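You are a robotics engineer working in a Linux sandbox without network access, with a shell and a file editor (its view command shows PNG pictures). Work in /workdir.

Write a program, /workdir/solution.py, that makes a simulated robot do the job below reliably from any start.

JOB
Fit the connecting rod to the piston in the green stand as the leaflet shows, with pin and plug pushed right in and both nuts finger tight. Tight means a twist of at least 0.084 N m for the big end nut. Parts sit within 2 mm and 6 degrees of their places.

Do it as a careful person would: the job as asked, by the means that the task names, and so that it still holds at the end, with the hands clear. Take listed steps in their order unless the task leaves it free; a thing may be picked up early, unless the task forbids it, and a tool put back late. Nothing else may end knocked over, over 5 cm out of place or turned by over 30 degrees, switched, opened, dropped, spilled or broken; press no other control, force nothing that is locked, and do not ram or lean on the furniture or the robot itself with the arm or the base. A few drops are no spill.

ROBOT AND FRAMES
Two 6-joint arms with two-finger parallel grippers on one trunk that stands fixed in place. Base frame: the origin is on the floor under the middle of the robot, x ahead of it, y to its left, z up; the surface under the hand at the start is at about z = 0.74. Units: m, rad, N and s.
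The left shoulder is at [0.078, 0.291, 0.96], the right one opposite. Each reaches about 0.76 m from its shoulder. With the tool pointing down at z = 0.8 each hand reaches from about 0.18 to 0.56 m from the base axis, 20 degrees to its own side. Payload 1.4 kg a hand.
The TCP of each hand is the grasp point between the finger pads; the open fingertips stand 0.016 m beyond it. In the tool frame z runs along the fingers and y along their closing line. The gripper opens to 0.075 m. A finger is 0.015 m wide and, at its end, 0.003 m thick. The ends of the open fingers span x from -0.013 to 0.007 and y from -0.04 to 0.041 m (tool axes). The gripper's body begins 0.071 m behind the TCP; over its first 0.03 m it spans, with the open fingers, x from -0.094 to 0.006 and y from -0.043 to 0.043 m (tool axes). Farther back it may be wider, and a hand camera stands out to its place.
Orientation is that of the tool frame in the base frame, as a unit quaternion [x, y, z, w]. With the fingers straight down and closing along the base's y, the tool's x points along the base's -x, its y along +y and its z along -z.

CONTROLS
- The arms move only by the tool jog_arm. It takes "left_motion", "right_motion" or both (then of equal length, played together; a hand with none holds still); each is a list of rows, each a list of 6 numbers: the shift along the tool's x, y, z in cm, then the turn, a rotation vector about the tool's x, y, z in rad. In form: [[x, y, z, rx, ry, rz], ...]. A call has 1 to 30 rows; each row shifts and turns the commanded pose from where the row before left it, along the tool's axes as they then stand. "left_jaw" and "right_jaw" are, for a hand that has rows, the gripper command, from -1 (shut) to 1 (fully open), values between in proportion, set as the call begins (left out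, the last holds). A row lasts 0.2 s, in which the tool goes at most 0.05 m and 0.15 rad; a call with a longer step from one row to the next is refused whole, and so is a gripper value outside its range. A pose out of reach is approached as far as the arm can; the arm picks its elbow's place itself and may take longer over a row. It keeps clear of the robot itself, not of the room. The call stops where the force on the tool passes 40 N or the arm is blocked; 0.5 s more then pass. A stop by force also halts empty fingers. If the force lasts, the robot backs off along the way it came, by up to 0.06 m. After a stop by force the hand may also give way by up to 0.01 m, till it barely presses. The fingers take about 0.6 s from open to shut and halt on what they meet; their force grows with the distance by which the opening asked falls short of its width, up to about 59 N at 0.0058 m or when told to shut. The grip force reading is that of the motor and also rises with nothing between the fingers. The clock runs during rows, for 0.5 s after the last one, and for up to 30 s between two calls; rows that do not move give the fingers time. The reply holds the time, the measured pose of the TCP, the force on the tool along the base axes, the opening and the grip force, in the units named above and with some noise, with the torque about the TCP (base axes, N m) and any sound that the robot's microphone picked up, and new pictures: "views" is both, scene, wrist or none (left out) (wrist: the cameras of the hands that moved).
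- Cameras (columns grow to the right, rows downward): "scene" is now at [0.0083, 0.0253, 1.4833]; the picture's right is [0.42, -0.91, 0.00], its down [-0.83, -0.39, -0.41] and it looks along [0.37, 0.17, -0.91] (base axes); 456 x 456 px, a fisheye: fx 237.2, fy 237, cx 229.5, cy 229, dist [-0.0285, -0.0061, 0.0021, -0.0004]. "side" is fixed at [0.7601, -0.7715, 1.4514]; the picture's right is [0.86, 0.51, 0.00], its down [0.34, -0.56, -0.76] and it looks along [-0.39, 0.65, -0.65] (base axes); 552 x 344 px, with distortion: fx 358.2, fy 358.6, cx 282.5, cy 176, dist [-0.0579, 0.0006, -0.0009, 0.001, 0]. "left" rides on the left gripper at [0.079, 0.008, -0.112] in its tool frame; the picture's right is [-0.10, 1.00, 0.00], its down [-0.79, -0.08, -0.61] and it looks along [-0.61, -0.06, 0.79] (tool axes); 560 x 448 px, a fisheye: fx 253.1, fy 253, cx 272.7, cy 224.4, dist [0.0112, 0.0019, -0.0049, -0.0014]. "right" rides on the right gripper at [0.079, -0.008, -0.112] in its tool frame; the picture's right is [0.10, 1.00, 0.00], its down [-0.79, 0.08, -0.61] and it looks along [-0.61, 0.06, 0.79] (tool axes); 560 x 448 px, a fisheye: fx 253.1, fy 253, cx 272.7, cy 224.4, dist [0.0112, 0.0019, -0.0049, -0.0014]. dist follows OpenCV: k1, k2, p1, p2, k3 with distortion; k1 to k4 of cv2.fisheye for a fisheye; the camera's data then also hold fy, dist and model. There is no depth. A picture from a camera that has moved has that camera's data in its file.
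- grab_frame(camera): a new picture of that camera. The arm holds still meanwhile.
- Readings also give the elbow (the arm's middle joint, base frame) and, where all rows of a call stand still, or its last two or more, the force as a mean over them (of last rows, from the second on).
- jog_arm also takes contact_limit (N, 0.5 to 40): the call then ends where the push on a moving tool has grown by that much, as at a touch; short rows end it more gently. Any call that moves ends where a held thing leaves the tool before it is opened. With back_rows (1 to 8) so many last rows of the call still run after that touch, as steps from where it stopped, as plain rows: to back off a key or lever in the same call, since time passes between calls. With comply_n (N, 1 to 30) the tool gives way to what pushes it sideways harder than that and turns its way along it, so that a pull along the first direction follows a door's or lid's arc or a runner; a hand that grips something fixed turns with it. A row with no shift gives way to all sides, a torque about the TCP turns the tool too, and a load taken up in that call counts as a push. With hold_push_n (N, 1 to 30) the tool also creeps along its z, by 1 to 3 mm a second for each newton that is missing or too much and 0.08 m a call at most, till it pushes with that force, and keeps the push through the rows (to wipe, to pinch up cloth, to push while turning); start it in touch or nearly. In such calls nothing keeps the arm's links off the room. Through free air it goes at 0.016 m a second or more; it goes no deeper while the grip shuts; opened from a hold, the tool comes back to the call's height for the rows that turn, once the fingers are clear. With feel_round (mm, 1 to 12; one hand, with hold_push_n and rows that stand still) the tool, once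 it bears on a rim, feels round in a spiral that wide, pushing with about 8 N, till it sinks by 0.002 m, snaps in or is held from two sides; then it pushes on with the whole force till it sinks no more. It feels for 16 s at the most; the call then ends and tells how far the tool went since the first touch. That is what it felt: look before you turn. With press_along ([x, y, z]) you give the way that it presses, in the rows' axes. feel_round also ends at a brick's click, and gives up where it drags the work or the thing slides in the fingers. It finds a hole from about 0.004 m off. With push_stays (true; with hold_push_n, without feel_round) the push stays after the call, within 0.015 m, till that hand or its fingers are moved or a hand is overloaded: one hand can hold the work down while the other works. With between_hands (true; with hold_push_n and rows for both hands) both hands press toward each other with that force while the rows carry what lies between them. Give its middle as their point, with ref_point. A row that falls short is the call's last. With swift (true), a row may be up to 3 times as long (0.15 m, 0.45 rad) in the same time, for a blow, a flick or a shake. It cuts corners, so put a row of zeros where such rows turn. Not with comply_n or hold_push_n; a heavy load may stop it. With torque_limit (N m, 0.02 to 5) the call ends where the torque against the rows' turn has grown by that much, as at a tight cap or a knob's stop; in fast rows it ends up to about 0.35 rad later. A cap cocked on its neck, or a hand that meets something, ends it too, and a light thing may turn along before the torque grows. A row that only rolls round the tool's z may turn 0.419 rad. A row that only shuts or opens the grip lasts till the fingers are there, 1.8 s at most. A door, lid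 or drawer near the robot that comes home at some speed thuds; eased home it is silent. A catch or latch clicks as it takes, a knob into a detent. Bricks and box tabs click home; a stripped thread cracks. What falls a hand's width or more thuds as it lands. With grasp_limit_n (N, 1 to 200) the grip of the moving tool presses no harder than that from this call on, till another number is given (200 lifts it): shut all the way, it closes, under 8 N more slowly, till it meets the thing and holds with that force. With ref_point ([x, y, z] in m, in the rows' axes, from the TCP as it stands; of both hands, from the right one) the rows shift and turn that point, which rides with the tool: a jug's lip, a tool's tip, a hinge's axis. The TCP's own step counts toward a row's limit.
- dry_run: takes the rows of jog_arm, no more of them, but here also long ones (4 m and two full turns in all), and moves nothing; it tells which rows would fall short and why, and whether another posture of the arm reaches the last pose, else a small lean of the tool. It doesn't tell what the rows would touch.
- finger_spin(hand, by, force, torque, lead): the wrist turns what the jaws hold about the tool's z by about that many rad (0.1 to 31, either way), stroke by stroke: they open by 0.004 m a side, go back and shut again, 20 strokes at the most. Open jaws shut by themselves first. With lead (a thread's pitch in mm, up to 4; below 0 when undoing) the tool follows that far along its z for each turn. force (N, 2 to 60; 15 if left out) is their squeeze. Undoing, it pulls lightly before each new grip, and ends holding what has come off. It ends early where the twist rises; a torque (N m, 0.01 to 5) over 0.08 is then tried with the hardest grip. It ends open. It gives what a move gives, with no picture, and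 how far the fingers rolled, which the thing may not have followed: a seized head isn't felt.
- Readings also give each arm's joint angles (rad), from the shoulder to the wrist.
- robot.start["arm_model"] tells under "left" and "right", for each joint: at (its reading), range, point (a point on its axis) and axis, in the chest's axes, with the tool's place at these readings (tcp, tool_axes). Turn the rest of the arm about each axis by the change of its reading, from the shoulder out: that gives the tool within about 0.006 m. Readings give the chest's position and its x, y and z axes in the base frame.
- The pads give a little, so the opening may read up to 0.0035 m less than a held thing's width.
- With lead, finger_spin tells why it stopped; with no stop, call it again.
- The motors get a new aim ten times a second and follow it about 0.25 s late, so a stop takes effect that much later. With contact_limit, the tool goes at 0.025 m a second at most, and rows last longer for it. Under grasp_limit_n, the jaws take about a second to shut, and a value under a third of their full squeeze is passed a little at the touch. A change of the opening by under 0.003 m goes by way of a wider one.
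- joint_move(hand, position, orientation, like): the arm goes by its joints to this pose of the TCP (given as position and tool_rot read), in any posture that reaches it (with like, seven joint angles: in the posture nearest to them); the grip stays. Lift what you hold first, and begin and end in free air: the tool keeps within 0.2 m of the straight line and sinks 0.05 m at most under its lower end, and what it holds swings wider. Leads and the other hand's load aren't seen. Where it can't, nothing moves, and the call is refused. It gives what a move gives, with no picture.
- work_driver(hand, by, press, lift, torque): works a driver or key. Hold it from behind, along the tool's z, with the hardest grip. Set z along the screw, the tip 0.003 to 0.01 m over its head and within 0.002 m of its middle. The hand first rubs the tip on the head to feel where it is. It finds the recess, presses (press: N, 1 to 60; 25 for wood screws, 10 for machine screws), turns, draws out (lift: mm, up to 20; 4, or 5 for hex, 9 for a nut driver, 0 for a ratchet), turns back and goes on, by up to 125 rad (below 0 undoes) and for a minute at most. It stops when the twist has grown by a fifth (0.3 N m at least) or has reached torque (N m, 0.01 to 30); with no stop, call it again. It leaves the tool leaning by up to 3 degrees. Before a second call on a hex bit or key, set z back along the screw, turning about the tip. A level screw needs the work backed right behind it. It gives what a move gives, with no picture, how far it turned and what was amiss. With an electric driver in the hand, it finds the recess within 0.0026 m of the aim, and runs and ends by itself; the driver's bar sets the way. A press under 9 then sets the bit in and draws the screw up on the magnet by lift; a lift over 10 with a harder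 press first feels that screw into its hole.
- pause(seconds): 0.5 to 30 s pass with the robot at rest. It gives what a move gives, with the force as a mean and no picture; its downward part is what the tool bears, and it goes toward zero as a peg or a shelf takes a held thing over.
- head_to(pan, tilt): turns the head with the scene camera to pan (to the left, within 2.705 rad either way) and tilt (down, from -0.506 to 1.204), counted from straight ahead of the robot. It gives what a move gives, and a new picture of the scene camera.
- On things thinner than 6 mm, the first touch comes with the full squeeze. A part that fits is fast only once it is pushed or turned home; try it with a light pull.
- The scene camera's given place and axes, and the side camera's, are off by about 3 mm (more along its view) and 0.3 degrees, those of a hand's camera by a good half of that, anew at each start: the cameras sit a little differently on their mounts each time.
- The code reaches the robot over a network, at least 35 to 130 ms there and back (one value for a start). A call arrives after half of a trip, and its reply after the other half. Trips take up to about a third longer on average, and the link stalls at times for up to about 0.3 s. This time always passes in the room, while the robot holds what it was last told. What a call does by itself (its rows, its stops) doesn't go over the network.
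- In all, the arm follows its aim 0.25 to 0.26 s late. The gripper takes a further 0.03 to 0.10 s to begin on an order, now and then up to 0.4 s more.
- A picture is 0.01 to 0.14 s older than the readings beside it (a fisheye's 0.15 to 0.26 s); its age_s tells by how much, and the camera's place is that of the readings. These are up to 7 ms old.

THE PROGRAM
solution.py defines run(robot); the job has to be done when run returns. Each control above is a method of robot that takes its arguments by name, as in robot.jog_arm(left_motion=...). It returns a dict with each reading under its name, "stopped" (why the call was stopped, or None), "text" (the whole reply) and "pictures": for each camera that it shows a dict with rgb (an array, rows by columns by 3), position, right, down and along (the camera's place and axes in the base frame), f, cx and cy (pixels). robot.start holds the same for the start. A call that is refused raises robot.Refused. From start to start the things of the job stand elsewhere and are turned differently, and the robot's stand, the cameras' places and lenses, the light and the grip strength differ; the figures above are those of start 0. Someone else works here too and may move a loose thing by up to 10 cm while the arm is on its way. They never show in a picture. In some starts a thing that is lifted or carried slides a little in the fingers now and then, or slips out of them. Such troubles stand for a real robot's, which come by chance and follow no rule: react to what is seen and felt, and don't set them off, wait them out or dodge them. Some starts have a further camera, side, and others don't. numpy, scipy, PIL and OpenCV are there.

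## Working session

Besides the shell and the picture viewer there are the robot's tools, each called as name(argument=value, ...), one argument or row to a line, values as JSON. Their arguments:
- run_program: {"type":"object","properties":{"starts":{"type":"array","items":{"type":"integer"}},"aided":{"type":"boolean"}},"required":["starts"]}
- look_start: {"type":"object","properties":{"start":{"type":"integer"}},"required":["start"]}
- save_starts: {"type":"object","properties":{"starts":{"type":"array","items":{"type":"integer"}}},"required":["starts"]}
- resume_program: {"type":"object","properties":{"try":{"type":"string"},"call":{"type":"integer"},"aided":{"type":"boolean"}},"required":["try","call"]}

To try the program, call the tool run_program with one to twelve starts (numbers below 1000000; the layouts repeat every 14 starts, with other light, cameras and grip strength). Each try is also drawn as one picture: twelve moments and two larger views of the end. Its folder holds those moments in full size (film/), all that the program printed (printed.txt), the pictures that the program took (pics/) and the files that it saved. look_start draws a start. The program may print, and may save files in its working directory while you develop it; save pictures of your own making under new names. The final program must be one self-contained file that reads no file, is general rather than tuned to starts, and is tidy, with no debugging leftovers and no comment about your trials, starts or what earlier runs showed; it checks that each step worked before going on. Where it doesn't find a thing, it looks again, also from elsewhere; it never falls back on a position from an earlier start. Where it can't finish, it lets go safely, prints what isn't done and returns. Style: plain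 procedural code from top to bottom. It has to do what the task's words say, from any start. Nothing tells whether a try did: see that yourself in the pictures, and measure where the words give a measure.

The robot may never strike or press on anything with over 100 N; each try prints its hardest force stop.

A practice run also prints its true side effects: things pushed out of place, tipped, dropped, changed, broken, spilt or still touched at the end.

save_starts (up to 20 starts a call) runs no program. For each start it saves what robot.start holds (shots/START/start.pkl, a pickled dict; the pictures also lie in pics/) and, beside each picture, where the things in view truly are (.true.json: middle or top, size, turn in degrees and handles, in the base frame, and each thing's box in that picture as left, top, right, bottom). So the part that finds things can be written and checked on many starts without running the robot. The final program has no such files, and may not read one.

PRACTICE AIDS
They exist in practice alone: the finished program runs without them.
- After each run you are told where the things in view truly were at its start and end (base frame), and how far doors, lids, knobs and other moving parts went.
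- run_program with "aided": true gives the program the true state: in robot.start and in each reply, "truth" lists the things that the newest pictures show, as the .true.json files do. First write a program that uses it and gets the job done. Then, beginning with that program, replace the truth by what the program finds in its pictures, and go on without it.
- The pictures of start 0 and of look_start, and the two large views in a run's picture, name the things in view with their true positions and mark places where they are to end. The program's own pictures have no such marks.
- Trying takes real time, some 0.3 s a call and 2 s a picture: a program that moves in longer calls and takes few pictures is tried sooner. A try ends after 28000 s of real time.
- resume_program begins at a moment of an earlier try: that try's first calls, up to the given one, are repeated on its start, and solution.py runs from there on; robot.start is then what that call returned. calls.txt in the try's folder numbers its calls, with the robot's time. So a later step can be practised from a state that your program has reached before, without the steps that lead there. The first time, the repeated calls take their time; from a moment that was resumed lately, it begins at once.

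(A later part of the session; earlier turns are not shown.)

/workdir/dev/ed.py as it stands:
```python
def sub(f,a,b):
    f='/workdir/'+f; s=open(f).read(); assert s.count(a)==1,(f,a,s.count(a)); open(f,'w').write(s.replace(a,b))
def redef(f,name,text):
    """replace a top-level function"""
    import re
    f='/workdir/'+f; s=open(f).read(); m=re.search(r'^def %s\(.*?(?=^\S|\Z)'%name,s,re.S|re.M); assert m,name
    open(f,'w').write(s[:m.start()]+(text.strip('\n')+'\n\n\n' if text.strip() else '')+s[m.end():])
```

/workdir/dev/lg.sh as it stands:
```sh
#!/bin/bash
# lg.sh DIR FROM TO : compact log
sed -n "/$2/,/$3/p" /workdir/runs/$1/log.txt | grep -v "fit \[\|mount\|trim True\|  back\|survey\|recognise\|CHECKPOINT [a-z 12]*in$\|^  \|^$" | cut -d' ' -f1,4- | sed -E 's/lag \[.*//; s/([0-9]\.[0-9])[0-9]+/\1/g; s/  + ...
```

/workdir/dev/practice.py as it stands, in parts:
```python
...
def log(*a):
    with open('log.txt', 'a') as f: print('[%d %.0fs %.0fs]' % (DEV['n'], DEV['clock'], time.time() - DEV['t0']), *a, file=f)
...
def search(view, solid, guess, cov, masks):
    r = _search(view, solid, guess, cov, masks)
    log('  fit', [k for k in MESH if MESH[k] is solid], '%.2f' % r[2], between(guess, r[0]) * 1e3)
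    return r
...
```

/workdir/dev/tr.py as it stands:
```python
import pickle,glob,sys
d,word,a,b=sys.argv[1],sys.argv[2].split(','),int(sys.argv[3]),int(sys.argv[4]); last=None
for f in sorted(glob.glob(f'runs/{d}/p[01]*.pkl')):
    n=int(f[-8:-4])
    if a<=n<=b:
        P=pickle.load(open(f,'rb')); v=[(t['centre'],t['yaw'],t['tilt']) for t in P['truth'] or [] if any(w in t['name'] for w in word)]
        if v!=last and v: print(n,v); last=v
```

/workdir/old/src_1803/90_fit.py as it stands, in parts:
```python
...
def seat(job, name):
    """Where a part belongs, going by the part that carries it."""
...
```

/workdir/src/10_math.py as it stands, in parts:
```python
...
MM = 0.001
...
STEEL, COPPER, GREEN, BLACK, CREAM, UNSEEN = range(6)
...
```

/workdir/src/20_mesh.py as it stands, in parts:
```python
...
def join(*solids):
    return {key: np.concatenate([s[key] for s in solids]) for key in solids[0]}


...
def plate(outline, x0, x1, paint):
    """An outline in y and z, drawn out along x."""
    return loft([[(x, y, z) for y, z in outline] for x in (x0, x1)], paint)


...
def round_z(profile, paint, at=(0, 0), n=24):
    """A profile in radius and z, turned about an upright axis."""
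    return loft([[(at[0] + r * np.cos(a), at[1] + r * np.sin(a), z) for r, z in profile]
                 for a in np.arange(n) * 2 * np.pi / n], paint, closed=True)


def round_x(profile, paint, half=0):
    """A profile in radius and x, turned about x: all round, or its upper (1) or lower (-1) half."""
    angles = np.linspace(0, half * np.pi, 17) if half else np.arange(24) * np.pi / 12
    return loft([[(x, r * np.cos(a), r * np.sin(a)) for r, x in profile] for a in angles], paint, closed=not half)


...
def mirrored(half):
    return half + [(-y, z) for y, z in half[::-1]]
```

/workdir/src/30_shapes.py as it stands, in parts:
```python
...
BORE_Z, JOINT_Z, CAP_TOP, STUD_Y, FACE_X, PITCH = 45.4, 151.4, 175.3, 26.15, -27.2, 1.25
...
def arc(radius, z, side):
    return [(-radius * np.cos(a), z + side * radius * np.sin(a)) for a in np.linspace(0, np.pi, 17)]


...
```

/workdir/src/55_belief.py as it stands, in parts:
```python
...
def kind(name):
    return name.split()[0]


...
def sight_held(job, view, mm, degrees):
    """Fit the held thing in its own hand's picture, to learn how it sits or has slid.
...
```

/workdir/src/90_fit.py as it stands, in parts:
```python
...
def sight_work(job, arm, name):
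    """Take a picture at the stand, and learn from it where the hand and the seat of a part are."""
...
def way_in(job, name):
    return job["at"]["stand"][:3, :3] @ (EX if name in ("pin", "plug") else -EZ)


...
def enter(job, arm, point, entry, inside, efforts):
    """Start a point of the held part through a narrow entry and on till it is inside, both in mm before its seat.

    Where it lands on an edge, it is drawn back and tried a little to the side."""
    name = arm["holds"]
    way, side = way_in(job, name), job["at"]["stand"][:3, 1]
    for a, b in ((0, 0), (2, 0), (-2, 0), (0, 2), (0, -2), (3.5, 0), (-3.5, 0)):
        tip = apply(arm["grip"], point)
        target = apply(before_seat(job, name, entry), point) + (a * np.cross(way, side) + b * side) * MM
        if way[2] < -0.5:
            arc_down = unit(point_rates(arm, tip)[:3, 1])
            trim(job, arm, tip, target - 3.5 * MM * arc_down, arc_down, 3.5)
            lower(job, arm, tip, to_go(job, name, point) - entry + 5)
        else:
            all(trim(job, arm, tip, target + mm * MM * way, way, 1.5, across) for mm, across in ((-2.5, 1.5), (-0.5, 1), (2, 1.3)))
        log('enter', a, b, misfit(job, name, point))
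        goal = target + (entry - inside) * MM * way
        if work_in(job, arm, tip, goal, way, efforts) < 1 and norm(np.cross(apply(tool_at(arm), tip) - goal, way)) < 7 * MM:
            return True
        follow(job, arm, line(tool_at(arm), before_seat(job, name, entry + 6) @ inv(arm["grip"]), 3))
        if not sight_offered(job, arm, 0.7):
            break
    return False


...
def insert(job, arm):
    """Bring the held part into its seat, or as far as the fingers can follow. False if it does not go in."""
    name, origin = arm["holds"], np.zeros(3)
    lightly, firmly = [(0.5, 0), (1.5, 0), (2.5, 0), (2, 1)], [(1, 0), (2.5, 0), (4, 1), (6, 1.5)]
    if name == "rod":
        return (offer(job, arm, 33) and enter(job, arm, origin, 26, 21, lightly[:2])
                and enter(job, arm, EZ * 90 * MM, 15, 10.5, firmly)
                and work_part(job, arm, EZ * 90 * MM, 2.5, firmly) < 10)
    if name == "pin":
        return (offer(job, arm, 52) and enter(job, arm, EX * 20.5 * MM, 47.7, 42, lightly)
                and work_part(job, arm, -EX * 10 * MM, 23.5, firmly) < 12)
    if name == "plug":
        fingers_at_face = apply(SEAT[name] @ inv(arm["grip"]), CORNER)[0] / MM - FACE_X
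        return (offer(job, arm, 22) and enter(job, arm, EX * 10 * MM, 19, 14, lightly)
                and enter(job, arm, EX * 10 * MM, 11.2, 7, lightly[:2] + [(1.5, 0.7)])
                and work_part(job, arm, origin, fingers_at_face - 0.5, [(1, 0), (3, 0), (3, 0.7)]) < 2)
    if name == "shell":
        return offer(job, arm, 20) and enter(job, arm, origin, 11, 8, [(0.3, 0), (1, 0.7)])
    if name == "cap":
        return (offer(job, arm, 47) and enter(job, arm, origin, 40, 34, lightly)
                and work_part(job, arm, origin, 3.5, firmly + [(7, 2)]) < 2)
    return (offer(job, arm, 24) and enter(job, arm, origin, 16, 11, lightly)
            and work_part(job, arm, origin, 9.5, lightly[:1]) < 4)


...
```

View /workdir/v/a.png

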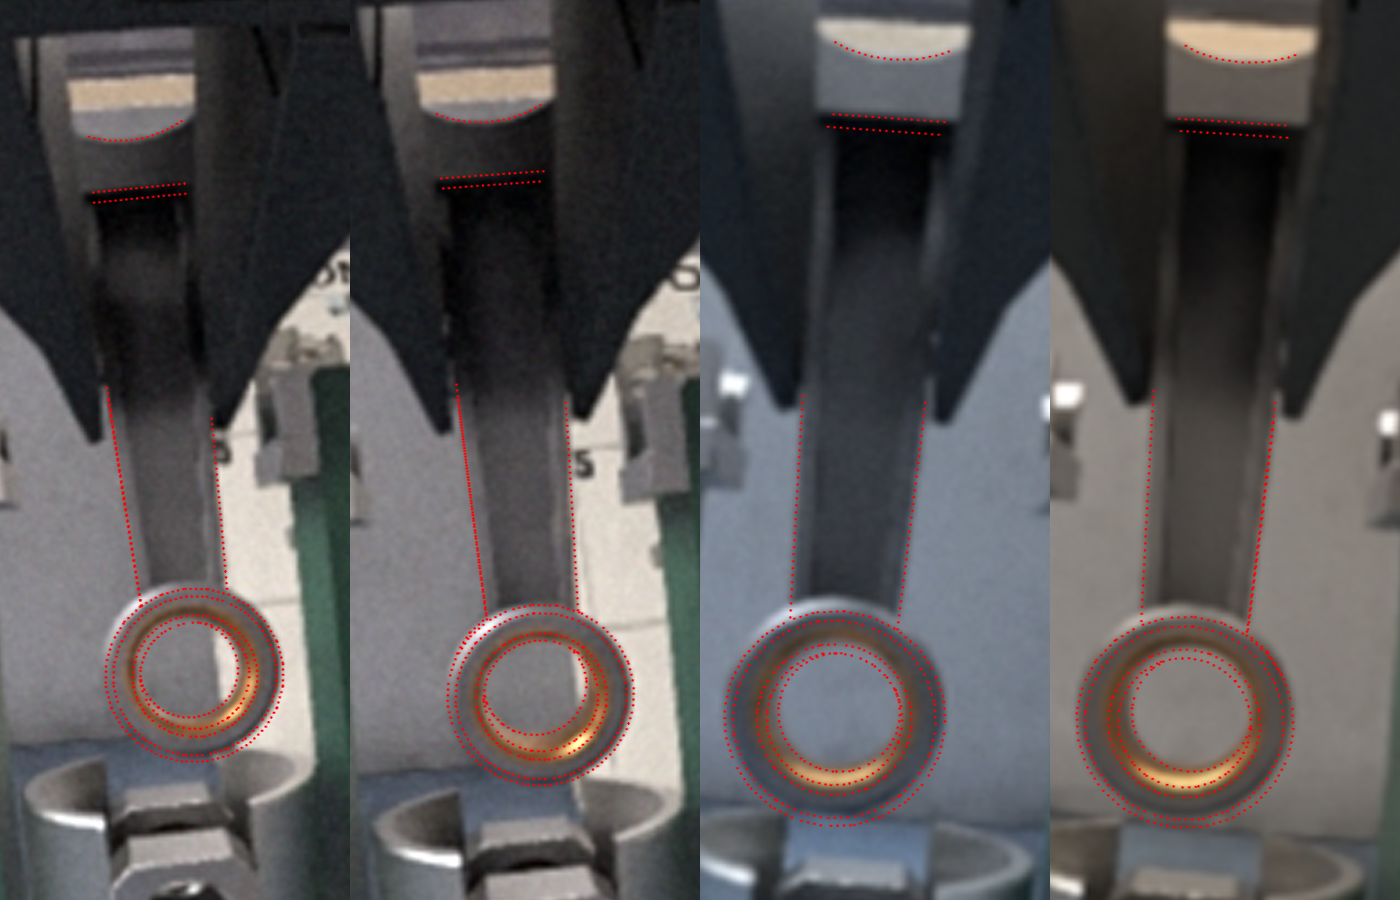

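```bash
cd /workdir; python3 - <<'EOF'
exec(open('dev/ed.py').read())
redef('src/30_shapes.py','rod_mesh','''
def rod_mesh():
    big_end = mirrored([(33, 106), (33, 90.3), (21.2, 90.3), (10.15, 79.6)]) + arc(17.05, 106, -1)
    eye = [(8.2, 7.7), (9.3, 8.7), (12.2, 8.7), (13.35, 7.5)]
    stud = [(0.01, 106), (3.8, 106), (3.8, 145), (2.8, 146), (0.01, 146)]
    return join(plate(big_end, -9.1, 9.1, STEEL), plate(mirrored([(6.55, 9), (9.6, 79.61)]), -5.1, 5.1, STEEL),
                round_x(eye + [(r, -x) for r, x in eye[::-1]], STEEL),
                *[round_z(stud, UNSEEN, (0, y), 12) for y in (-STUD_Y, STUD_Y)])
''')
redef('src/90_fit.py','sight_offered','''
def sight_offered(job, arm, doubt):
    """Check the held part against the stand, allowing so many times the usual doubt about how it sits."""
    usual = [(0.5, 0.3, 1.5), (1, 6, 0.2)] if arm["holds"] == "rod" else [(1.5, 0.3, 1.5), (1.5, 4, 1.5)]
    return sight_held(job, sight_work(job, arm, arm["holds"]), *doubt * np.array(usual))
''')
EOF
for s in 126 129 136; do echo == $s; W=110 dev/lg.sh 041_start$s "CHECKPOINT nut [12]$" "strokes" | cut -c1-230;  done; python3 dev/tr.py 041_start126 nut 390 470 | cut -c1-200; head -30 dev/regress.py
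```

```text
== 126
[400 CHECKPOINT nut 1
[405 near [-0.6 2.4 24.3] [-0.3 0.1 0.1] 
[411 enter 0 0 [ 0.3 0.8 17.2]
 0.5 0 [4.5 3.9 6.2] ; 1.5 0 [4.4 4.2 6.3] ; 2.5 0 [4.4 4.5 6.3] ; 2 1 [1.4 2.9 6. ] ;[423 enter 2 0 [ 2. -1.4 17.6]
 0.5 0 [5. 2.7 6.1] ; 1.5 0 [5.3 3.2 6.2] ; 2.5 0 [5.8 2.8 6.3] ; 2 1 [3.9 0.6 6.1] ;[433 enter -2 0 [-0.1 3.6 17.2]
 0.5 0 [4.3 5.5 5.9] ; 1.5 0 [4.1 5.5 6. ] ; 2.5 0 [4.3 5.6 6. ] ; 2 1 [2.7 3.9 6.2] ;[441 enter 0 2 [ 2.4 2.2 16.8]
 0.5 0 [5.7 4.3 5.8] ; 1.5 0 [4.5 3.9 6.3] ; 2.5 0 [4.8 3.9 5.7] ; 2 1 [3.3 0.5 6.1] ;[454 enter 0 -2 [-0.3 -1.9 18.4]
 0.5 0 [5.6 3.2 7.3] ; 1.5 0 [5.2 3.4 7.3] ; 2.5 0 [5.3 3.8 6.9] ; 2 1 [3.6 2.6 7. ] ;[463 enter 3.5 0 [ 3.6 -1.7 17.3]
 0.5 0 [4. 3.2 6. ] ; 1.5 0 [5.1 3.7 6.2] ; 2.5 0 [5.9 4.1 5.8] ; 2 1 [1.8 1.2 5.9] ;[472 enter -3.5 0 [-2. 1.1 17.9]
 0.5 0 [ 2.9 1. -1.8] ;s left 120 62 0.0
[611 CHECKPOINT nut 2
[616 near [-0.5 0.4 25.5] [ 0.1 -0.2 0.1] 
[620 enter 0 0 [-0.1 0.2 17. ]
 0.5 0 [1.2 1.3 3.9] ; 0.5 0 [ 1.2 1.4 -1.7] ;s left 60 50 0.4
== 129
[363 CHECKPOINT nut 1
[368 near [ 0.8 0.9 26.9] [ 0.3 -0.2 0.2] 
[373 enter 0 0 [ 0.7 0.8 17.2]
 0.5 0 [3.3 4.2 6.4] ; 1.5 0 [4.3 5.5 6.4] ; 2.5 0 [4.5 5.8 6.4] ; 2 1 [2.8 4.6 6.3] ;[381 enter 2 0 [ 2.6 -1.7 17. ]
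 0.5 0 [4.9 3.8 6.4] ; 1.5 0 [5.4 3.9 6.5] ; 2.5 0 [5.8 3.9 6.6] ; 2 1 [3.9 2. 6.6] ;[392 enter -2 0 [-1.1 0.6 8.7]
s right 120 50 0.5
[513 CHECKPOINT nut 2
[518 near [ 0.4 -1.1 26.5] [-0.1 -0.2 -0.2] 
[520 enter 0 0 [-0. 0.7 17.1]
 0.5 0 [0.6 0.6 2.1] ; 0.5 0 [0.6 0.6 0. ] ; 0.5 0 [ 0. 0.3 -1.1] ;s right 120 50 0.6
== 136
[536 CHECKPOINT nut 1
[541 near [-0.4 -0. 23.5] [-0.3 -0.1 0.2] 
[549 enter 0 0 [2. 2.3 9.6]
s left 60 56 0.2
[758 CHECKPOINT nut 2
[763 near [-0.3 0.9 24.4] [ 0.1 0.1 -0.2] 
[766 enter 0 0 [ 1.4 -0.1 17.7]
 0.5 0 [2.6 1.2 5.7] ; 1.5 0 [6. 1.7 5.9] ; 2.5 0 [6.6 2.1 6. ] ; 2 1 [ 2.9 -0.3 5.7] ;[777 enter 2 0 [ 2.8 -0.9 17.7]
 0.5 0 [6.1 2.1 5.9] ; 1.5 0 [6.4 1.7 5.6] ; 2.5 0 [6.3 1.8 6.1] ; 2 1 [4.7 0.6 6.1] ;[788 enter -2 0 [-1.5 0.5 18. ]
 0.5 0 [2.8 0.6 2.5] ; 0.5 0 [ 2.8 0.4 -3.2] ;s left 60 62 0.1
400 [([0.643, -0.195, 0.776], 22.0, 0), ([0.617, -0.313, 0.746], 2.0, 0)]
403 [([0.567, 0.031, 0.954], 4.0, 1), ([0.617, -0.313, 0.746], 2.0, 0)]
405 [([0.568, 0.028, 0.945], 3.0, 1), ([0.617, -0.313, 0.746], 2.0, 0)]
417 [([0.568, 0.029, 0.95], 4.0, 2), ([0.617, -0.313, 0.746], 2.0, 0)]
429 [([0.569, 0.028, 0.943], 3.0, 2), ([0.617, -0.313, 0.746], 2.0, 0)]
439 [([0.569, 0.027, 0.943], 3.0, 2), ([0.617, -0.313, 0.746], 2.0, 0)]
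447 [([0.57, 0.026, 0.944], 3.0, 3), ([0.617, -0.313, 0.746], 2.0, 0)]
460 [([0.57, 0.026, 0.944], 3.0, 1), ([0.617, -0.313, 0.746], 2.0, 0)]
469 [([0.569, 0.026, 0.944], 3.0, 6), ([0.617, -0.313, 0.746], 2.0, 0)]
exec(open('/workdir/dev/lib.py').read())
import re
S=[0]
def log(*a):
    if a[0]=='recognise': S[0]=a[-1]
for d in sys.argv[1:]:
    out=[]
    for l in open(f'runs/{d}/log.txt'):
        m=re.match(r'\[(\d+) .*\] recognise (\D+(?: \d)??) \d+ ([\d.]+)$',l.strip()) or re.match(r'\[(\d+) .*\] recognise (nut \d) \d+ ([\d.]+)$',l.strip())
        if not m: continue
        n,name,old=int(m[1]),m[2],float(m[3]); P=pickle.load(open(f'runs/{d}/p{n:04d}.pkl','rb')); job=P['job']; job.setdefault('fallen',[])
        if name in job['fallen'] and n%3: continue
        hand=[h for h in P['pictures']][0]; v=make_view(P['pictures'][hand],None); v['arm']=job[hand]; aimed(job,v)
        t0=time.time(); r=recognise(job,v,name,.16 if name in job['fallen']+['rod','block'] else .07); T=job['at'][name]
        word = dict(rod='conn', pin='gud').get(name, name.split()[0]); tr=[t for t in P['truth'] or [] if word in t['name']]
        e=min([norm(middle(name,T)-t['centre'])*1e3 for t in tr],default=-1)
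        out.append('%d %s%s %.2f>%.2f%s'%(n,name,'*'*(name in job['fallen']),old,S[0],(' e%.0f'%e if e>25 else '') if r else ' NO'))
    print(d,' | '.join(out))
```

```bash
cd /workdir; cat > dev/ent.py <<'EOF'
import re,sys,glob
name=sys.argv[1]
for d in sys.argv[2:]:
    on=False; hand=''
    for l in open(d+'/log.txt'):
        if ' grasp '+name in l: hand=l.split(' grasp '+name)[1].split()[1 if name=='nut' else 0]
        if re.search('CHECKPOINT '+name+r'( \d)?$',l): on=True; print(); print(d.split('start')[1],hand[:1],end=' ')
        elif 'strokes' in l or 'CHECKPOINT' in l or 'plan' in l: on=False
        elif on and (' enter ' in l or ' work ' in l):
            v=[float(x) for x in l.split('[')[-1].strip(']\n').split()]
            if ' enter ' in l: a,b=map(float,l.split(' enter ')[1].split()[:2]); print('| E(%.1f %.1f %.0f)'%tuple(v),end=''); k=0
            else:
                k+=1
                if k<3: print(' (%.1f %.1f %.0f)'%(v[0]+a,v[1]+b,v[2]),end='')
EOF
python3 dev/ent.py nut runs/034_* runs/040_* runs/041_* | cut -c1-230
```

```text
100 l | E(-0.1 0.3 8)
100 r | E(1.2 -0.3 16) (1.8 -0.2 -2)
101 r | E(0.3 -0.4 13) (1.7 -0.4 0) (1.9 -0.6 -1)
101 r | E(0.0 -0.4 11) (0.7 -0.4 0)
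102 l | E(0.5 1.7 11) (1.4 0.9 -1)
102 l | E(0.5 0.6 11) (1.1 0.0 0)
103 r | E(-0.3 -0.0 10) (-0.7 0.0 -1)
103 r | E(0.2 0.9 12) (0.4 0.4 -1)
105 l | E(1.2 -0.5 14) (0.9 -0.4 2) (1.5 -0.3 -1)
105 l | E(0.0 -0.0 12) (-0.8 0.2 -1)
106 r | E(1.4 1.7 17) (4.8 6.1 8) (4.5 6.3 8)| E(2.0 -1.0 18) (7.2 3.2 8) (7.9 3.5 8)| E(-0.9 1.3 18) (3.6 4.7 8) (2.9 5.2 8)| E(1.7 1.9 18) (5.2 5.6 8) (4.8 6.1 8)| E(-0.3 -2.2 9)
106 r | E(0.7 -0.7 16) (1.2 -0.7 -1)
107 l | E(-0.4 -1.2 9)
108 r | E(-0.3 -0.2 9)
108 r | E(0.2 0.0 9)
109 r | E(-0.1 -0.6 12) (0.1 -0.8 -1)
111 r | E(0.2 0.3 14) (0.3 0.6 -1)
98 r | E(-0.4 0.0 17) (0.8 0.6 5) (0.4 0.8 -1)
98 r | E(-0.6 -0.2 17) (0.5 0.0 3) (0.9 -0.1 -1)
112 r | E(-0.3 0.1 17) (1.0 0.6 5) (0.4 1.6 -1)
112 r | E(0.5 0.2 16) (0.7 0.7 -1)
113 l | E(-0.0 -0.4 9)
113 r | E(-0.2 0.3 9)
114 l | E(0.6 0.5 16) (0.7 0.1 -1)
114 r | E(0.9 0.2 11) (0.6 0.9 -1)
115 r | E(0.7 -0.2 10) (0.5 0.2 -1)
115 r | E(1.9 -0.1 17) (5.2 4.4 8) (5.7 4.8 8)| E(1.4 -2.6 12) (2.1 -0.5 -1)
116 l | E(0.2 0.6 9)
116 l | E(-0.8 0.5 9)
118 r | E(0.4 0.2 9)
118 r | E(0.3 -1.2 17) (2.0 0.1 2) (2.3 0.1 -1)
119 l | E(0.7 -0.0 11) (0.4 -0.2 1) (0.7 0.2 1)| E(3.1 -0.5 18) (7.8 -2.4 8) (7.9 -2.7 8)
121 l | E(0.8 -0.2 17) (-0.4 0.3 2) (-0.5 -0.3 2)
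121 r | E(1.2 -0.3 21) (3.7 2.4 11) (4.6 2.5 10)| E(2.1 -1.1 18) (7.0 3.4 8) (6.5 4.0 8)| E(-1.0 0.7 9)
122 r | E(1.2 -0.7 9)
122 r | E(0.5 -0.5 9)
123 r | E(0.4 -0.5 13) (0.4 -0.4 -1)
123 r | E(0.4 -0.1 12) (0.1 0.1 -0)
124 r | E(0.3 0.7 17) (0.9 1.3 4) (1.4 1.2 -1)
124 r | E(0.8 -0.5 17) (1.9 -0.1 2) (2.6 0.0 -1)
125 r | E(-0.1 0.0 9)
125 r | E(-0.8 -0.3 12) (-0.4 -1.0 -1)
126 r | E(0.3 0.8 17) (4.5 3.9 6) (4.4 4.2 6)| E(2.0 -1.4 18) (7.0 2.7 6) (7.3 3.2 6)| E(-0.1 3.6 17) (2.3 5.5 6) (2.1 5.5 6)| E(2.4 2.2 17) (5.7 6.3 6) (4.5 5.9 6)| E(-0.3 -1.9 18) (5.6 1.2 7) (5.2 1.4 7)| E(3.6 -1.7 17) (7.5 3.2
126 r | E(-0.1 0.2 17) (1.2 1.3 4) (1.2 1.4 -2)
127 l | E(-0.4 2.0 12) (0.2 1.8 -0) (0.6 1.7 0)
127 r | E(2.0 -0.2 17) (1.9 0.7 -0) (2.2 0.9 -1)
129 r | E(0.7 0.8 17) (3.3 4.2 6) (4.3 5.5 6)| E(2.6 -1.7 17) (6.9 3.8 6) (7.4 3.9 6)| E(-1.1 0.6 9)
129 r | E(-0.0 0.7 17) (0.6 0.6 2) (0.6 0.6 0)
130 l | E(-0.5 0.1 12) (-0.4 0.2 1) (-0.5 1.1 -2)
130 l | E(0.9 0.1 16) (0.6 -0.2 -2)
131 r | E(-0.3 -0.3 12) (-0.7 -0.6 -2)
131 r | E(-0.1 -0.7 18) (2.7 1.0 7) (6.7 3.3 6)
132 r | E(-0.3 0.3 16) (-0.3 0.5 0) (-0.3 0.7 0)
132 r | E(0.1 0.0 16) (-0.1 0.5 -0) (-0.7 0.6 -1)
133 l | E(0.5 0.7 17) (0.9 0.4 -0) (0.7 0.1 -1)
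133 l | E(-0.2 -0.4 17) (1.1 -0.7 4) (0.6 -0.5 -3)
134 r | E(0.2 0.1 17) (-0.4 -0.7 -2)
134 r | E(0.5 0.1 12) (0.5 0.2 -0) (0.1 0.0 -1)
135 l | E(0.4 -0.0 11) (-0.1 0.4 -1)
135 r | E(0.3 0.3 17) (0.6 0.0 -3)
136 r | E(2.0 2.3 10)
136 r | E(1.4 -0.1 18) (2.6 1.2 6) (6.0 1.7 6)| E(2.8 -0.9 18) (8.1 2.1 6) (8.4 1.7 6)| E(-1.5 0.5 18) (0.8 0.6 2) (0.8 0.4 -3)
137 r | E(0.5 -0.7 12) (1.6 -0.2 -2)
137 r | E(0.7 1.9 18) (0.4 2.3 0) (0.7 2.1 -3)
139 r 
139 r | E(0.8 2.6 8)
139 r 
```

```bash
cd /workdir; python3 - <<'EOF'
exec(open('dev/ed.py').read())
F='src/90_fit.py'
sub(F,'''    way, side = way_in(job, name), job["at"]["stand"][:3, 1]
    for a, b in ((0, 0), (2, 0), (-2, 0), (0, 2), (0, -2), (3.5, 0), (-3.5, 0)):
''','''    way, side = way_in(job, name), seat(job, name)[:3, 1]
    short = 1.2 * (kind(name) == "nut")  # a nut that lands on its stud slides away from the arm when pushed
    for a, b in ((0, 0), (-2, 0), (2, 0), (0, 2), (0, -2), (-3.5, 0), (3.5, 0)):
''')
sub(F,'(a * np.cross(way, side) + b * side) * MM','((a - short) * np.cross(way, side) + b * side) * MM')
sub(F,'way)) < 7 * MM','way)) < 5.5 * MM')
sub(F,'origin, 16, 11, lightly)','origin, 16, 11, lightly[:2])')
EOF
for s in 131 132 137; do echo == $s; W=150 dev/lg.sh 041_start$s "CHECKPOINT pindone" "CHECKPOINT plugdone" | cut -c1-330; python3 dev/tr.py 041_start$s plug,gud 160 365 | cut -c1-200; done
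```

```text
== 131
[160 CHECKPOINT pindone
[162 plan plug right 0.4 None 0.4
[171 shut 14.5 [-1.3 -0.2 0.2] ;[172 grasp plug right 14.5 [ 1.3 0. -0.2]
[173 CHECKPOINT plug
[178 near [-22.9 -1. 0.2] [-0.4 0.3 -0. ] 
[187 enter 0 0 [-16.3 0.1 0.4]
 0.5 0 [1.7 2.5 4.1] ;[192 enter 0 0 [-9.4 0.2 1.2]
 0.5 0 [0.2 1.4 1.3] ; 1 0 [-1.7 0.8 0.8] ; 1 0 [-1.7 0.8 0.8] ; 3 0 [-1.7 0.7 1.1] ; 3 0.7 [-1.5 0.4 1.2] ; 1 0 [1.4 3.4 5.1] ;[213 in_work plug True [2. 0.1 0.4] [ 0. 0.4 -0.3] [([0.3, 0.0, 0.7], -142.0, 73)]
[213 copper 0.0
[250 plan plug right 0.8 None 0.7
[268 shut 14.5 [-0.4 0.6 0.3] ;[269 grasp plug right 14.5 [ 0.4 0. -0.3]
[270 CHECKPOINT plug
[276 near [-22.2 1.9 2.1] [0.5 0.1 0.3] 
[282 enter 0 0 [-17.1 0.8 0.8]
 0.5 0 [2.1 1.1 3.6] ;[287 enter 0 0 [-9.3 0.3 1.1]
 0.5 0 [-1.1 1.6 0.9] ; 1.5 0 [-0.9 1.1 0.9] ; 1.5 0.7 [ 1. -1.2 0.8] ; 1 0 [-1.3 0.8 0.1] ; 1 0 [-1.2 0.7 0.3] ; 3 0 [-1.1 0.1 0.5] ; 3 0.7 [-1. -0.1 0.6] ; 1 0 [-2.1 -1. -0.1] ; 4 0 [-1.6 -0.9 0.7] ; 8 0.7 [-1. -1.4 1.5] ;[310 in_work plug True [0.9 0. 0.1] [ 0. -0.1 0.1] [([0.5, 0.0, 0.7], 89.0, 90)]
[310 copper 0.7
[310 CHECKPOINT plugdone
162 [([0.567, 0.0, 0.786], -91.0, 90), ([0.44, -0.13, 0.758], -87.0, 90)]
173 [([0.567, 0.0, 0.786], -91.0, 90), ([0.439, -0.129, 0.791], -87.0, 90)]
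176 [([0.567, 0.0, 0.786], -91.0, 90), ([0.508, -0.001, 0.785], -91.0, 90)]
178 [([0.567, 0.0, 0.786], -91.0, 90), ([0.527, 0.0, 0.786], -91.0, 89)]
213 [([0.57, 0.0, 0.786], -93.0, 90), ([0.325, 0.064, 0.747], -142.0, 73)]
270 [([0.57, 0.0, 0.786], -93.0, 90), ([0.327, 0.064, 0.778], -142.0, 72)]
274 [([0.57, 0.0, 0.786], -93.0, 90), ([0.509, 0.001, 0.788], 92.0, 93)]
276 [([0.57, 0.0, 0.786], -93.0, 90), ([0.528, 0.003, 0.788], 92.0, 93)]
310 [([0.571, 0.0, 0.786], -91.0, 90), ([0.551, 0.0, 0.786], 89.0, 90)]
== 132
[171 CHECKPOINT pindone
[173 plan plug right 0.4 None 0.3
[186 shut 14.5 [-0.7 0.2 -0.2] ;[187 grasp plug right 14.5 [0.7 0. 0.2]
[188 CHECKPOINT plug
[193 near [-23.5 -0.2 -1. ] [0.2 0.9 0.3] 
[204 trim False 9 [-0.9 -0.7 -1.1]
[204 enter 0 0 [-17.9 -0.8 -1.1]
 0.5 0 [ 3.3 -0.5 3. ] ;[216 enter 0 0 [-10.1 -0.9 0.3]
 0.5 0 [-1.5 0.9 2.6] ; 0.5 0 [-1.5 1. 2.5] ; 1.5 0 [-1.5 0.8 2.6] ; 1.5 0.7 [-1.2 1.2 2.3] ;[233 enter 2 0 [-10.2 -0.6 1.5]
 0.5 0 [-1.6 0.2 0.9] ; 0.5 0 [-1.2 0. 1.1] ; 1.5 0 [-1.2 0.1 1.3] ; 1.5 0.7 [-1. 0.2 1.4] ; 1 0 [-6.5 1.1 -1.6] ; 3 0 [-6.2 0.9 -0.6] ; 3 0.7 [-6. 0.9 -0.4] ;[250 plan plug right 1.1 None 1.0
[259 shut 14.5 [-0.4 0.8 0.1] ;[260 grasp plug right 14.5 [ 0.4 0. -0.1]
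[261 CHECKPOINT plug
[266 near [-21.4 2.6 1.2] [0.4 0.5 0.5] 
[276 enter 0 0 [-16.3 -0.9 -0.1]
 0.5 0 [1.7 2.4 4. ] ;[284 enter 0 0 [-9.9 0.6 0.2]
 0.5 0 [-1.1 1.8 1.2] ; 0.5 0 [-0.7 1.7 1.1] ; 1.5 0 [0.5 0.5 1.3] ; 1 0 [-1.9 1.6 0.2] ; 1 0 [-1.7 1.6 0.4] ; 3 0 [-1.8 0.9 0.3] ; 3 0.7 [-1.4 0.6 0.6] ; 1 0 [-2.5 -0.7 0.5] ; 4 0 [-2. -1.2 0.8] ; 8 0.7 [-1. -2. 2.5] ;[308 in_work plug True [ 1. 0. -0.] [ 0. -0.2 0. ] [([0.5, 0.0, 0.7], -90.0, 90)]
[308 copper 0.7
[308 CHECKPOINT plugdone
173 [([0.566, 0.0, 0.786], -90.0, 90), ([0.496, -0.151, 0.758], -64.0, 90)]
188 [([0.566, 0.0, 0.786], -90.0, 90), ([0.498, -0.151, 0.791], -63.0, 90)]
191 [([0.566, 0.0, 0.786], -90.0, 90), ([0.509, 0.002, 0.786], -89.0, 90)]
193 [([0.566, 0.0, 0.786], -90.0, 90), ([0.526, 0.001, 0.785], -89.0, 89)]
222 [([0.571, 0.0, 0.786], -91.0, 90), ([0.53, 0.002, 0.786], -89.0, 89)]
250 [([0.571, 0.0, 0.786], -91.0, 90), ([0.498, -0.149, 0.758], -64.0, 90)]
261 [([0.571, 0.0, 0.786], -91.0, 90), ([0.504, -0.147, 0.793], -65.0, 91)]
264 [([0.571, 0.0, 0.786], -91.0, 90), ([0.51, 0.003, 0.788], -92.0, 90)]
266 [([0.571, 0.0, 0.786], -91.0, 90), ([0.529, 0.003, 0.787], -92.0, 90)]
308 [([0.571, 0.0, 0.786], -90.0, 90), ([0.551, 0.0, 0.786], -90.0, 90)]
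362 [([0.571, 0.0, 0.786], -91.0, 90), ([0.551, 0.0, 0.786], -90.0, 90)]
== 137
[173 CHECKPOINT pindone
[175 plan plug right 0.4 None 0.3
[184 shut 14.5 [-0.3 0.6 -0.1] ;[185 grasp plug right 14.5 [0.3 0. 0.1]
[186 CHECKPOINT plug
[191 near [-23.9 -0.9 -1.6] [-0.2 0.9 0.3] 
[198 enter 0 0 [-16.8 -0.4 -0. ]
 0.5 0 [2.6 1. 3.1] ;[202 enter 0 0 [-9.1 0.3 0.7]
 0.5 0 [-1. 0.1 0.9] ; 1.5 0 [-0.8 0.4 0.7] ; 1.5 0.7 [ 0.2 -0.4 0.3] ; 1 0 [-1.4 1.2 -0.4] ; 1 0 [-1.3 1. -0.7] ; 3 0 [-1.2 0.9 -0.9] ; 3 0.7 [-0.8 0.7 -0.1] ; 1 0 [3.1 0.3 4.5] ;[223 in_work plug True [2.2 0.2 0.5] [ 0. 0.5 -0.2] [([0.4, -0.0, 0.7], -73.0, 180)]
[223 copper 0.0
[228 plan plug left 1.4 [0.3 0.9 0.2 0.4] 0.5
[234 shut 14.5 [-0.7 0.5 0.6] ;[235 grasp plug left 14.5 [ 0.7 0. -0.6]
[245 plan plug left 0.6 None 0.5
[262 shut 14.5 [ 0.4 0.1 -0.3] ;[263 grasp plug left 14.5 [-0.4 0. 0.3]
[264 CHECKPOINT plug
[269 near [-22.4 -0.1 1. ] [-0.1 -0.2 -0.3] 
[276 enter 0 0 [-18.2 -0.3 -0.4]
 0.5 0 [2.1 0.4 2.7] ;[290 enter 0 0 [-9.2 -0.2 -0.1]
 0.5 0 [-1.4 -1.2 1.3] ; 1.5 0 [-1.2 -1. 1. ] ; 1.5 0.7 [ 0.5 -0.6 0.6] ; 1 0 [-2.2 -1.2 -0.3] ; 1 0 [-2.2 -0.9 0.2] ; 3 0 [-2. -0.6 -0.2] ; 3 0.7 [-2.1 -0.4 0.2] ;[309 plan plug left 1.3 None 1.2
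[323 shut 14.7 [ 1.1 2.5 -0. ] ;[324 grasp plug left 14.7 [-1.1 0. 0.]
[325 CHECKPOINT plug
[330 near [-22.6 -3.6 0.7] [-0.3 0.1 -0.4] 
[336 enter 0 0 [-17.5 -0. -0.5]
 0.5 0 [0.6 1. 0.6] ;[340 enter 0 0 [-8.8 1. -0.4]
 0.5 0 [ 0.6 -0.3 0.3] ; 1 0 [-3.6 -0.4 -0.1] ; 1 0 [-3.2 -0.4 0.1] ; 3 0 [-1.5 0.6 0.2] ; 3 0 [-1.2 0.5 0.1] ; 3 0.7 [-0.9 0.4 0.2] ; 1 0 [-1.8 -1.1 0.6] ; 4 0 [-1.6 -0.8 0.2] ; 8 0.7 [-1. -0.6 1.2] ;[363 in_work plug True [ 0.3 0. -0.1] [ 0. -0.2 -0.2] [([0.5, -0.0, 0.7], 93.0, 89)]
[363 copper 0.8
[363 CHECKPOINT plugdone
175 [([0.565, 0.0, 0.786], -90.0, 90), ([0.428, -0.097, 0.758], -69.0, 90)]
186 [([0.565, 0.0, 0.786], -90.0, 90), ([0.428, -0.097, 0.789], -72.0, 90)]
189 [([0.565, 0.0, 0.786], -90.0, 90), ([0.507, -0.001, 0.784], -93.0, 88)]
191 [([0.565, 0.0, 0.786], -90.0, 90), ([0.527, -0.001, 0.785], -93.0, 88)]
223 [([0.57, 0.0, 0.786], -93.0, 90), ([0.42, -0.001, 0.75], -73.0, 180)]
243 [([0.57, 0.0, 0.786], -93.0, 90), ([0.359, 0.146, 0.747], 4.0, 73)]
264 [([0.57, 0.0, 0.786], -93.0, 90), ([0.361, 0.145, 0.777], 4.0, 73)]
267 [([0.57, 0.0, 0.786], -93.0, 90), ([0.51, 0.0, 0.788], 84.0, 94)]
269 [([0.57, 0.0, 0.786], -93.0, 90), ([0.527, 0.0, 0.787], 84.0, 94)]
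307 [([0.543, 0.001, 0.786], -91.0, 91), ([0.361, 0.147, 0.747], 4.0, 73)]
325 [([0.543, 0.001, 0.786], -91.0, 91), ([0.364, 0.145, 0.78], 10.0, 72)]
328 [([0.543, 0.001, 0.786], -91.0, 91), ([0.509, -0.003, 0.788], 75.0, 95)]
330 [([0.56, 0.001, 0.786], -91.0, 90), ([0.529, -0.004, 0.786], 76.0, 94)]
363 [([0.571, 0.0, 0.786], -88.0, 90), ([0.551, -0.001, 0.786], 93.0, 89)]
```

```bash
cd /workdir; ls; ls src dev runs | head -120; wc -l src/*
```

```text
dev
old
pics
runs
shots
solution.py
src
start0
v
dev:
a2.py
a3.py
a4.py
a5.py
a6.py
build.sh
cal2.pkl
depth.py
e1.py
e2.py
e3.py
e4.py
e5.py
ed.py
ent.py
fake.py
fh.py
fk.py
fk2.py
fs.py
fs2.py
grips.py
held.py
held2.py
held3.py
held4.py
held5.py
kin.pkl
kin.py
last.sh
layouts.pkl
lg.sh
lib.py
mock.py
mv0.py
mv1.py
mv2.py
names.py
nut.sh
ov.sh
p.py
p1.py
p2.py
p3.py
p4.py
p5.py
par.json
parts.pkl
practice.py
pv.py
rec.py
regress.py
shapes.py
show.py
slides.py
standfits.pkl
standfits2.pkl
t1.py
t10.py
t11.py
t12.py
t13.py
t14.py
t15.py
t16.py
t17.py
t18.py
t19.py
t2.py
t3.py
t4.py
t5.py
t6.py
t7.py
t8.py
t9.py
tilts.py
tr.py
vt.py
walk.py
x1.py
x10.py
x11.py
x2.py
x3.py
x4.py
x5.py
x6.py
x7.py
x8.py
x9.py

runs:
002_start0
003_start0
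003_start1
003_start2
004_start0
004_start1
004_start2
004_start7
005_start0
005_start14
005_start28
006_start0
006_start14
006_start28
006_start42
006_start56
006_start70
007_start0
007_start1
007_start10
007_start11
007_start2
007_start3
007_start4
007_start5
007_start6
  103 src/10_math.py
   70 src/20_mesh.py
   87 src/30_shapes.py
  230 src/40_vision.py
  123 src/45_spot.py
  127 src/50_arm.py
  161 src/55_belief.py
  246 src/60_motion.py
  255 src/70_find.py
  238 src/80_pick.py
  383 src/90_fit.py
 2023 total
```

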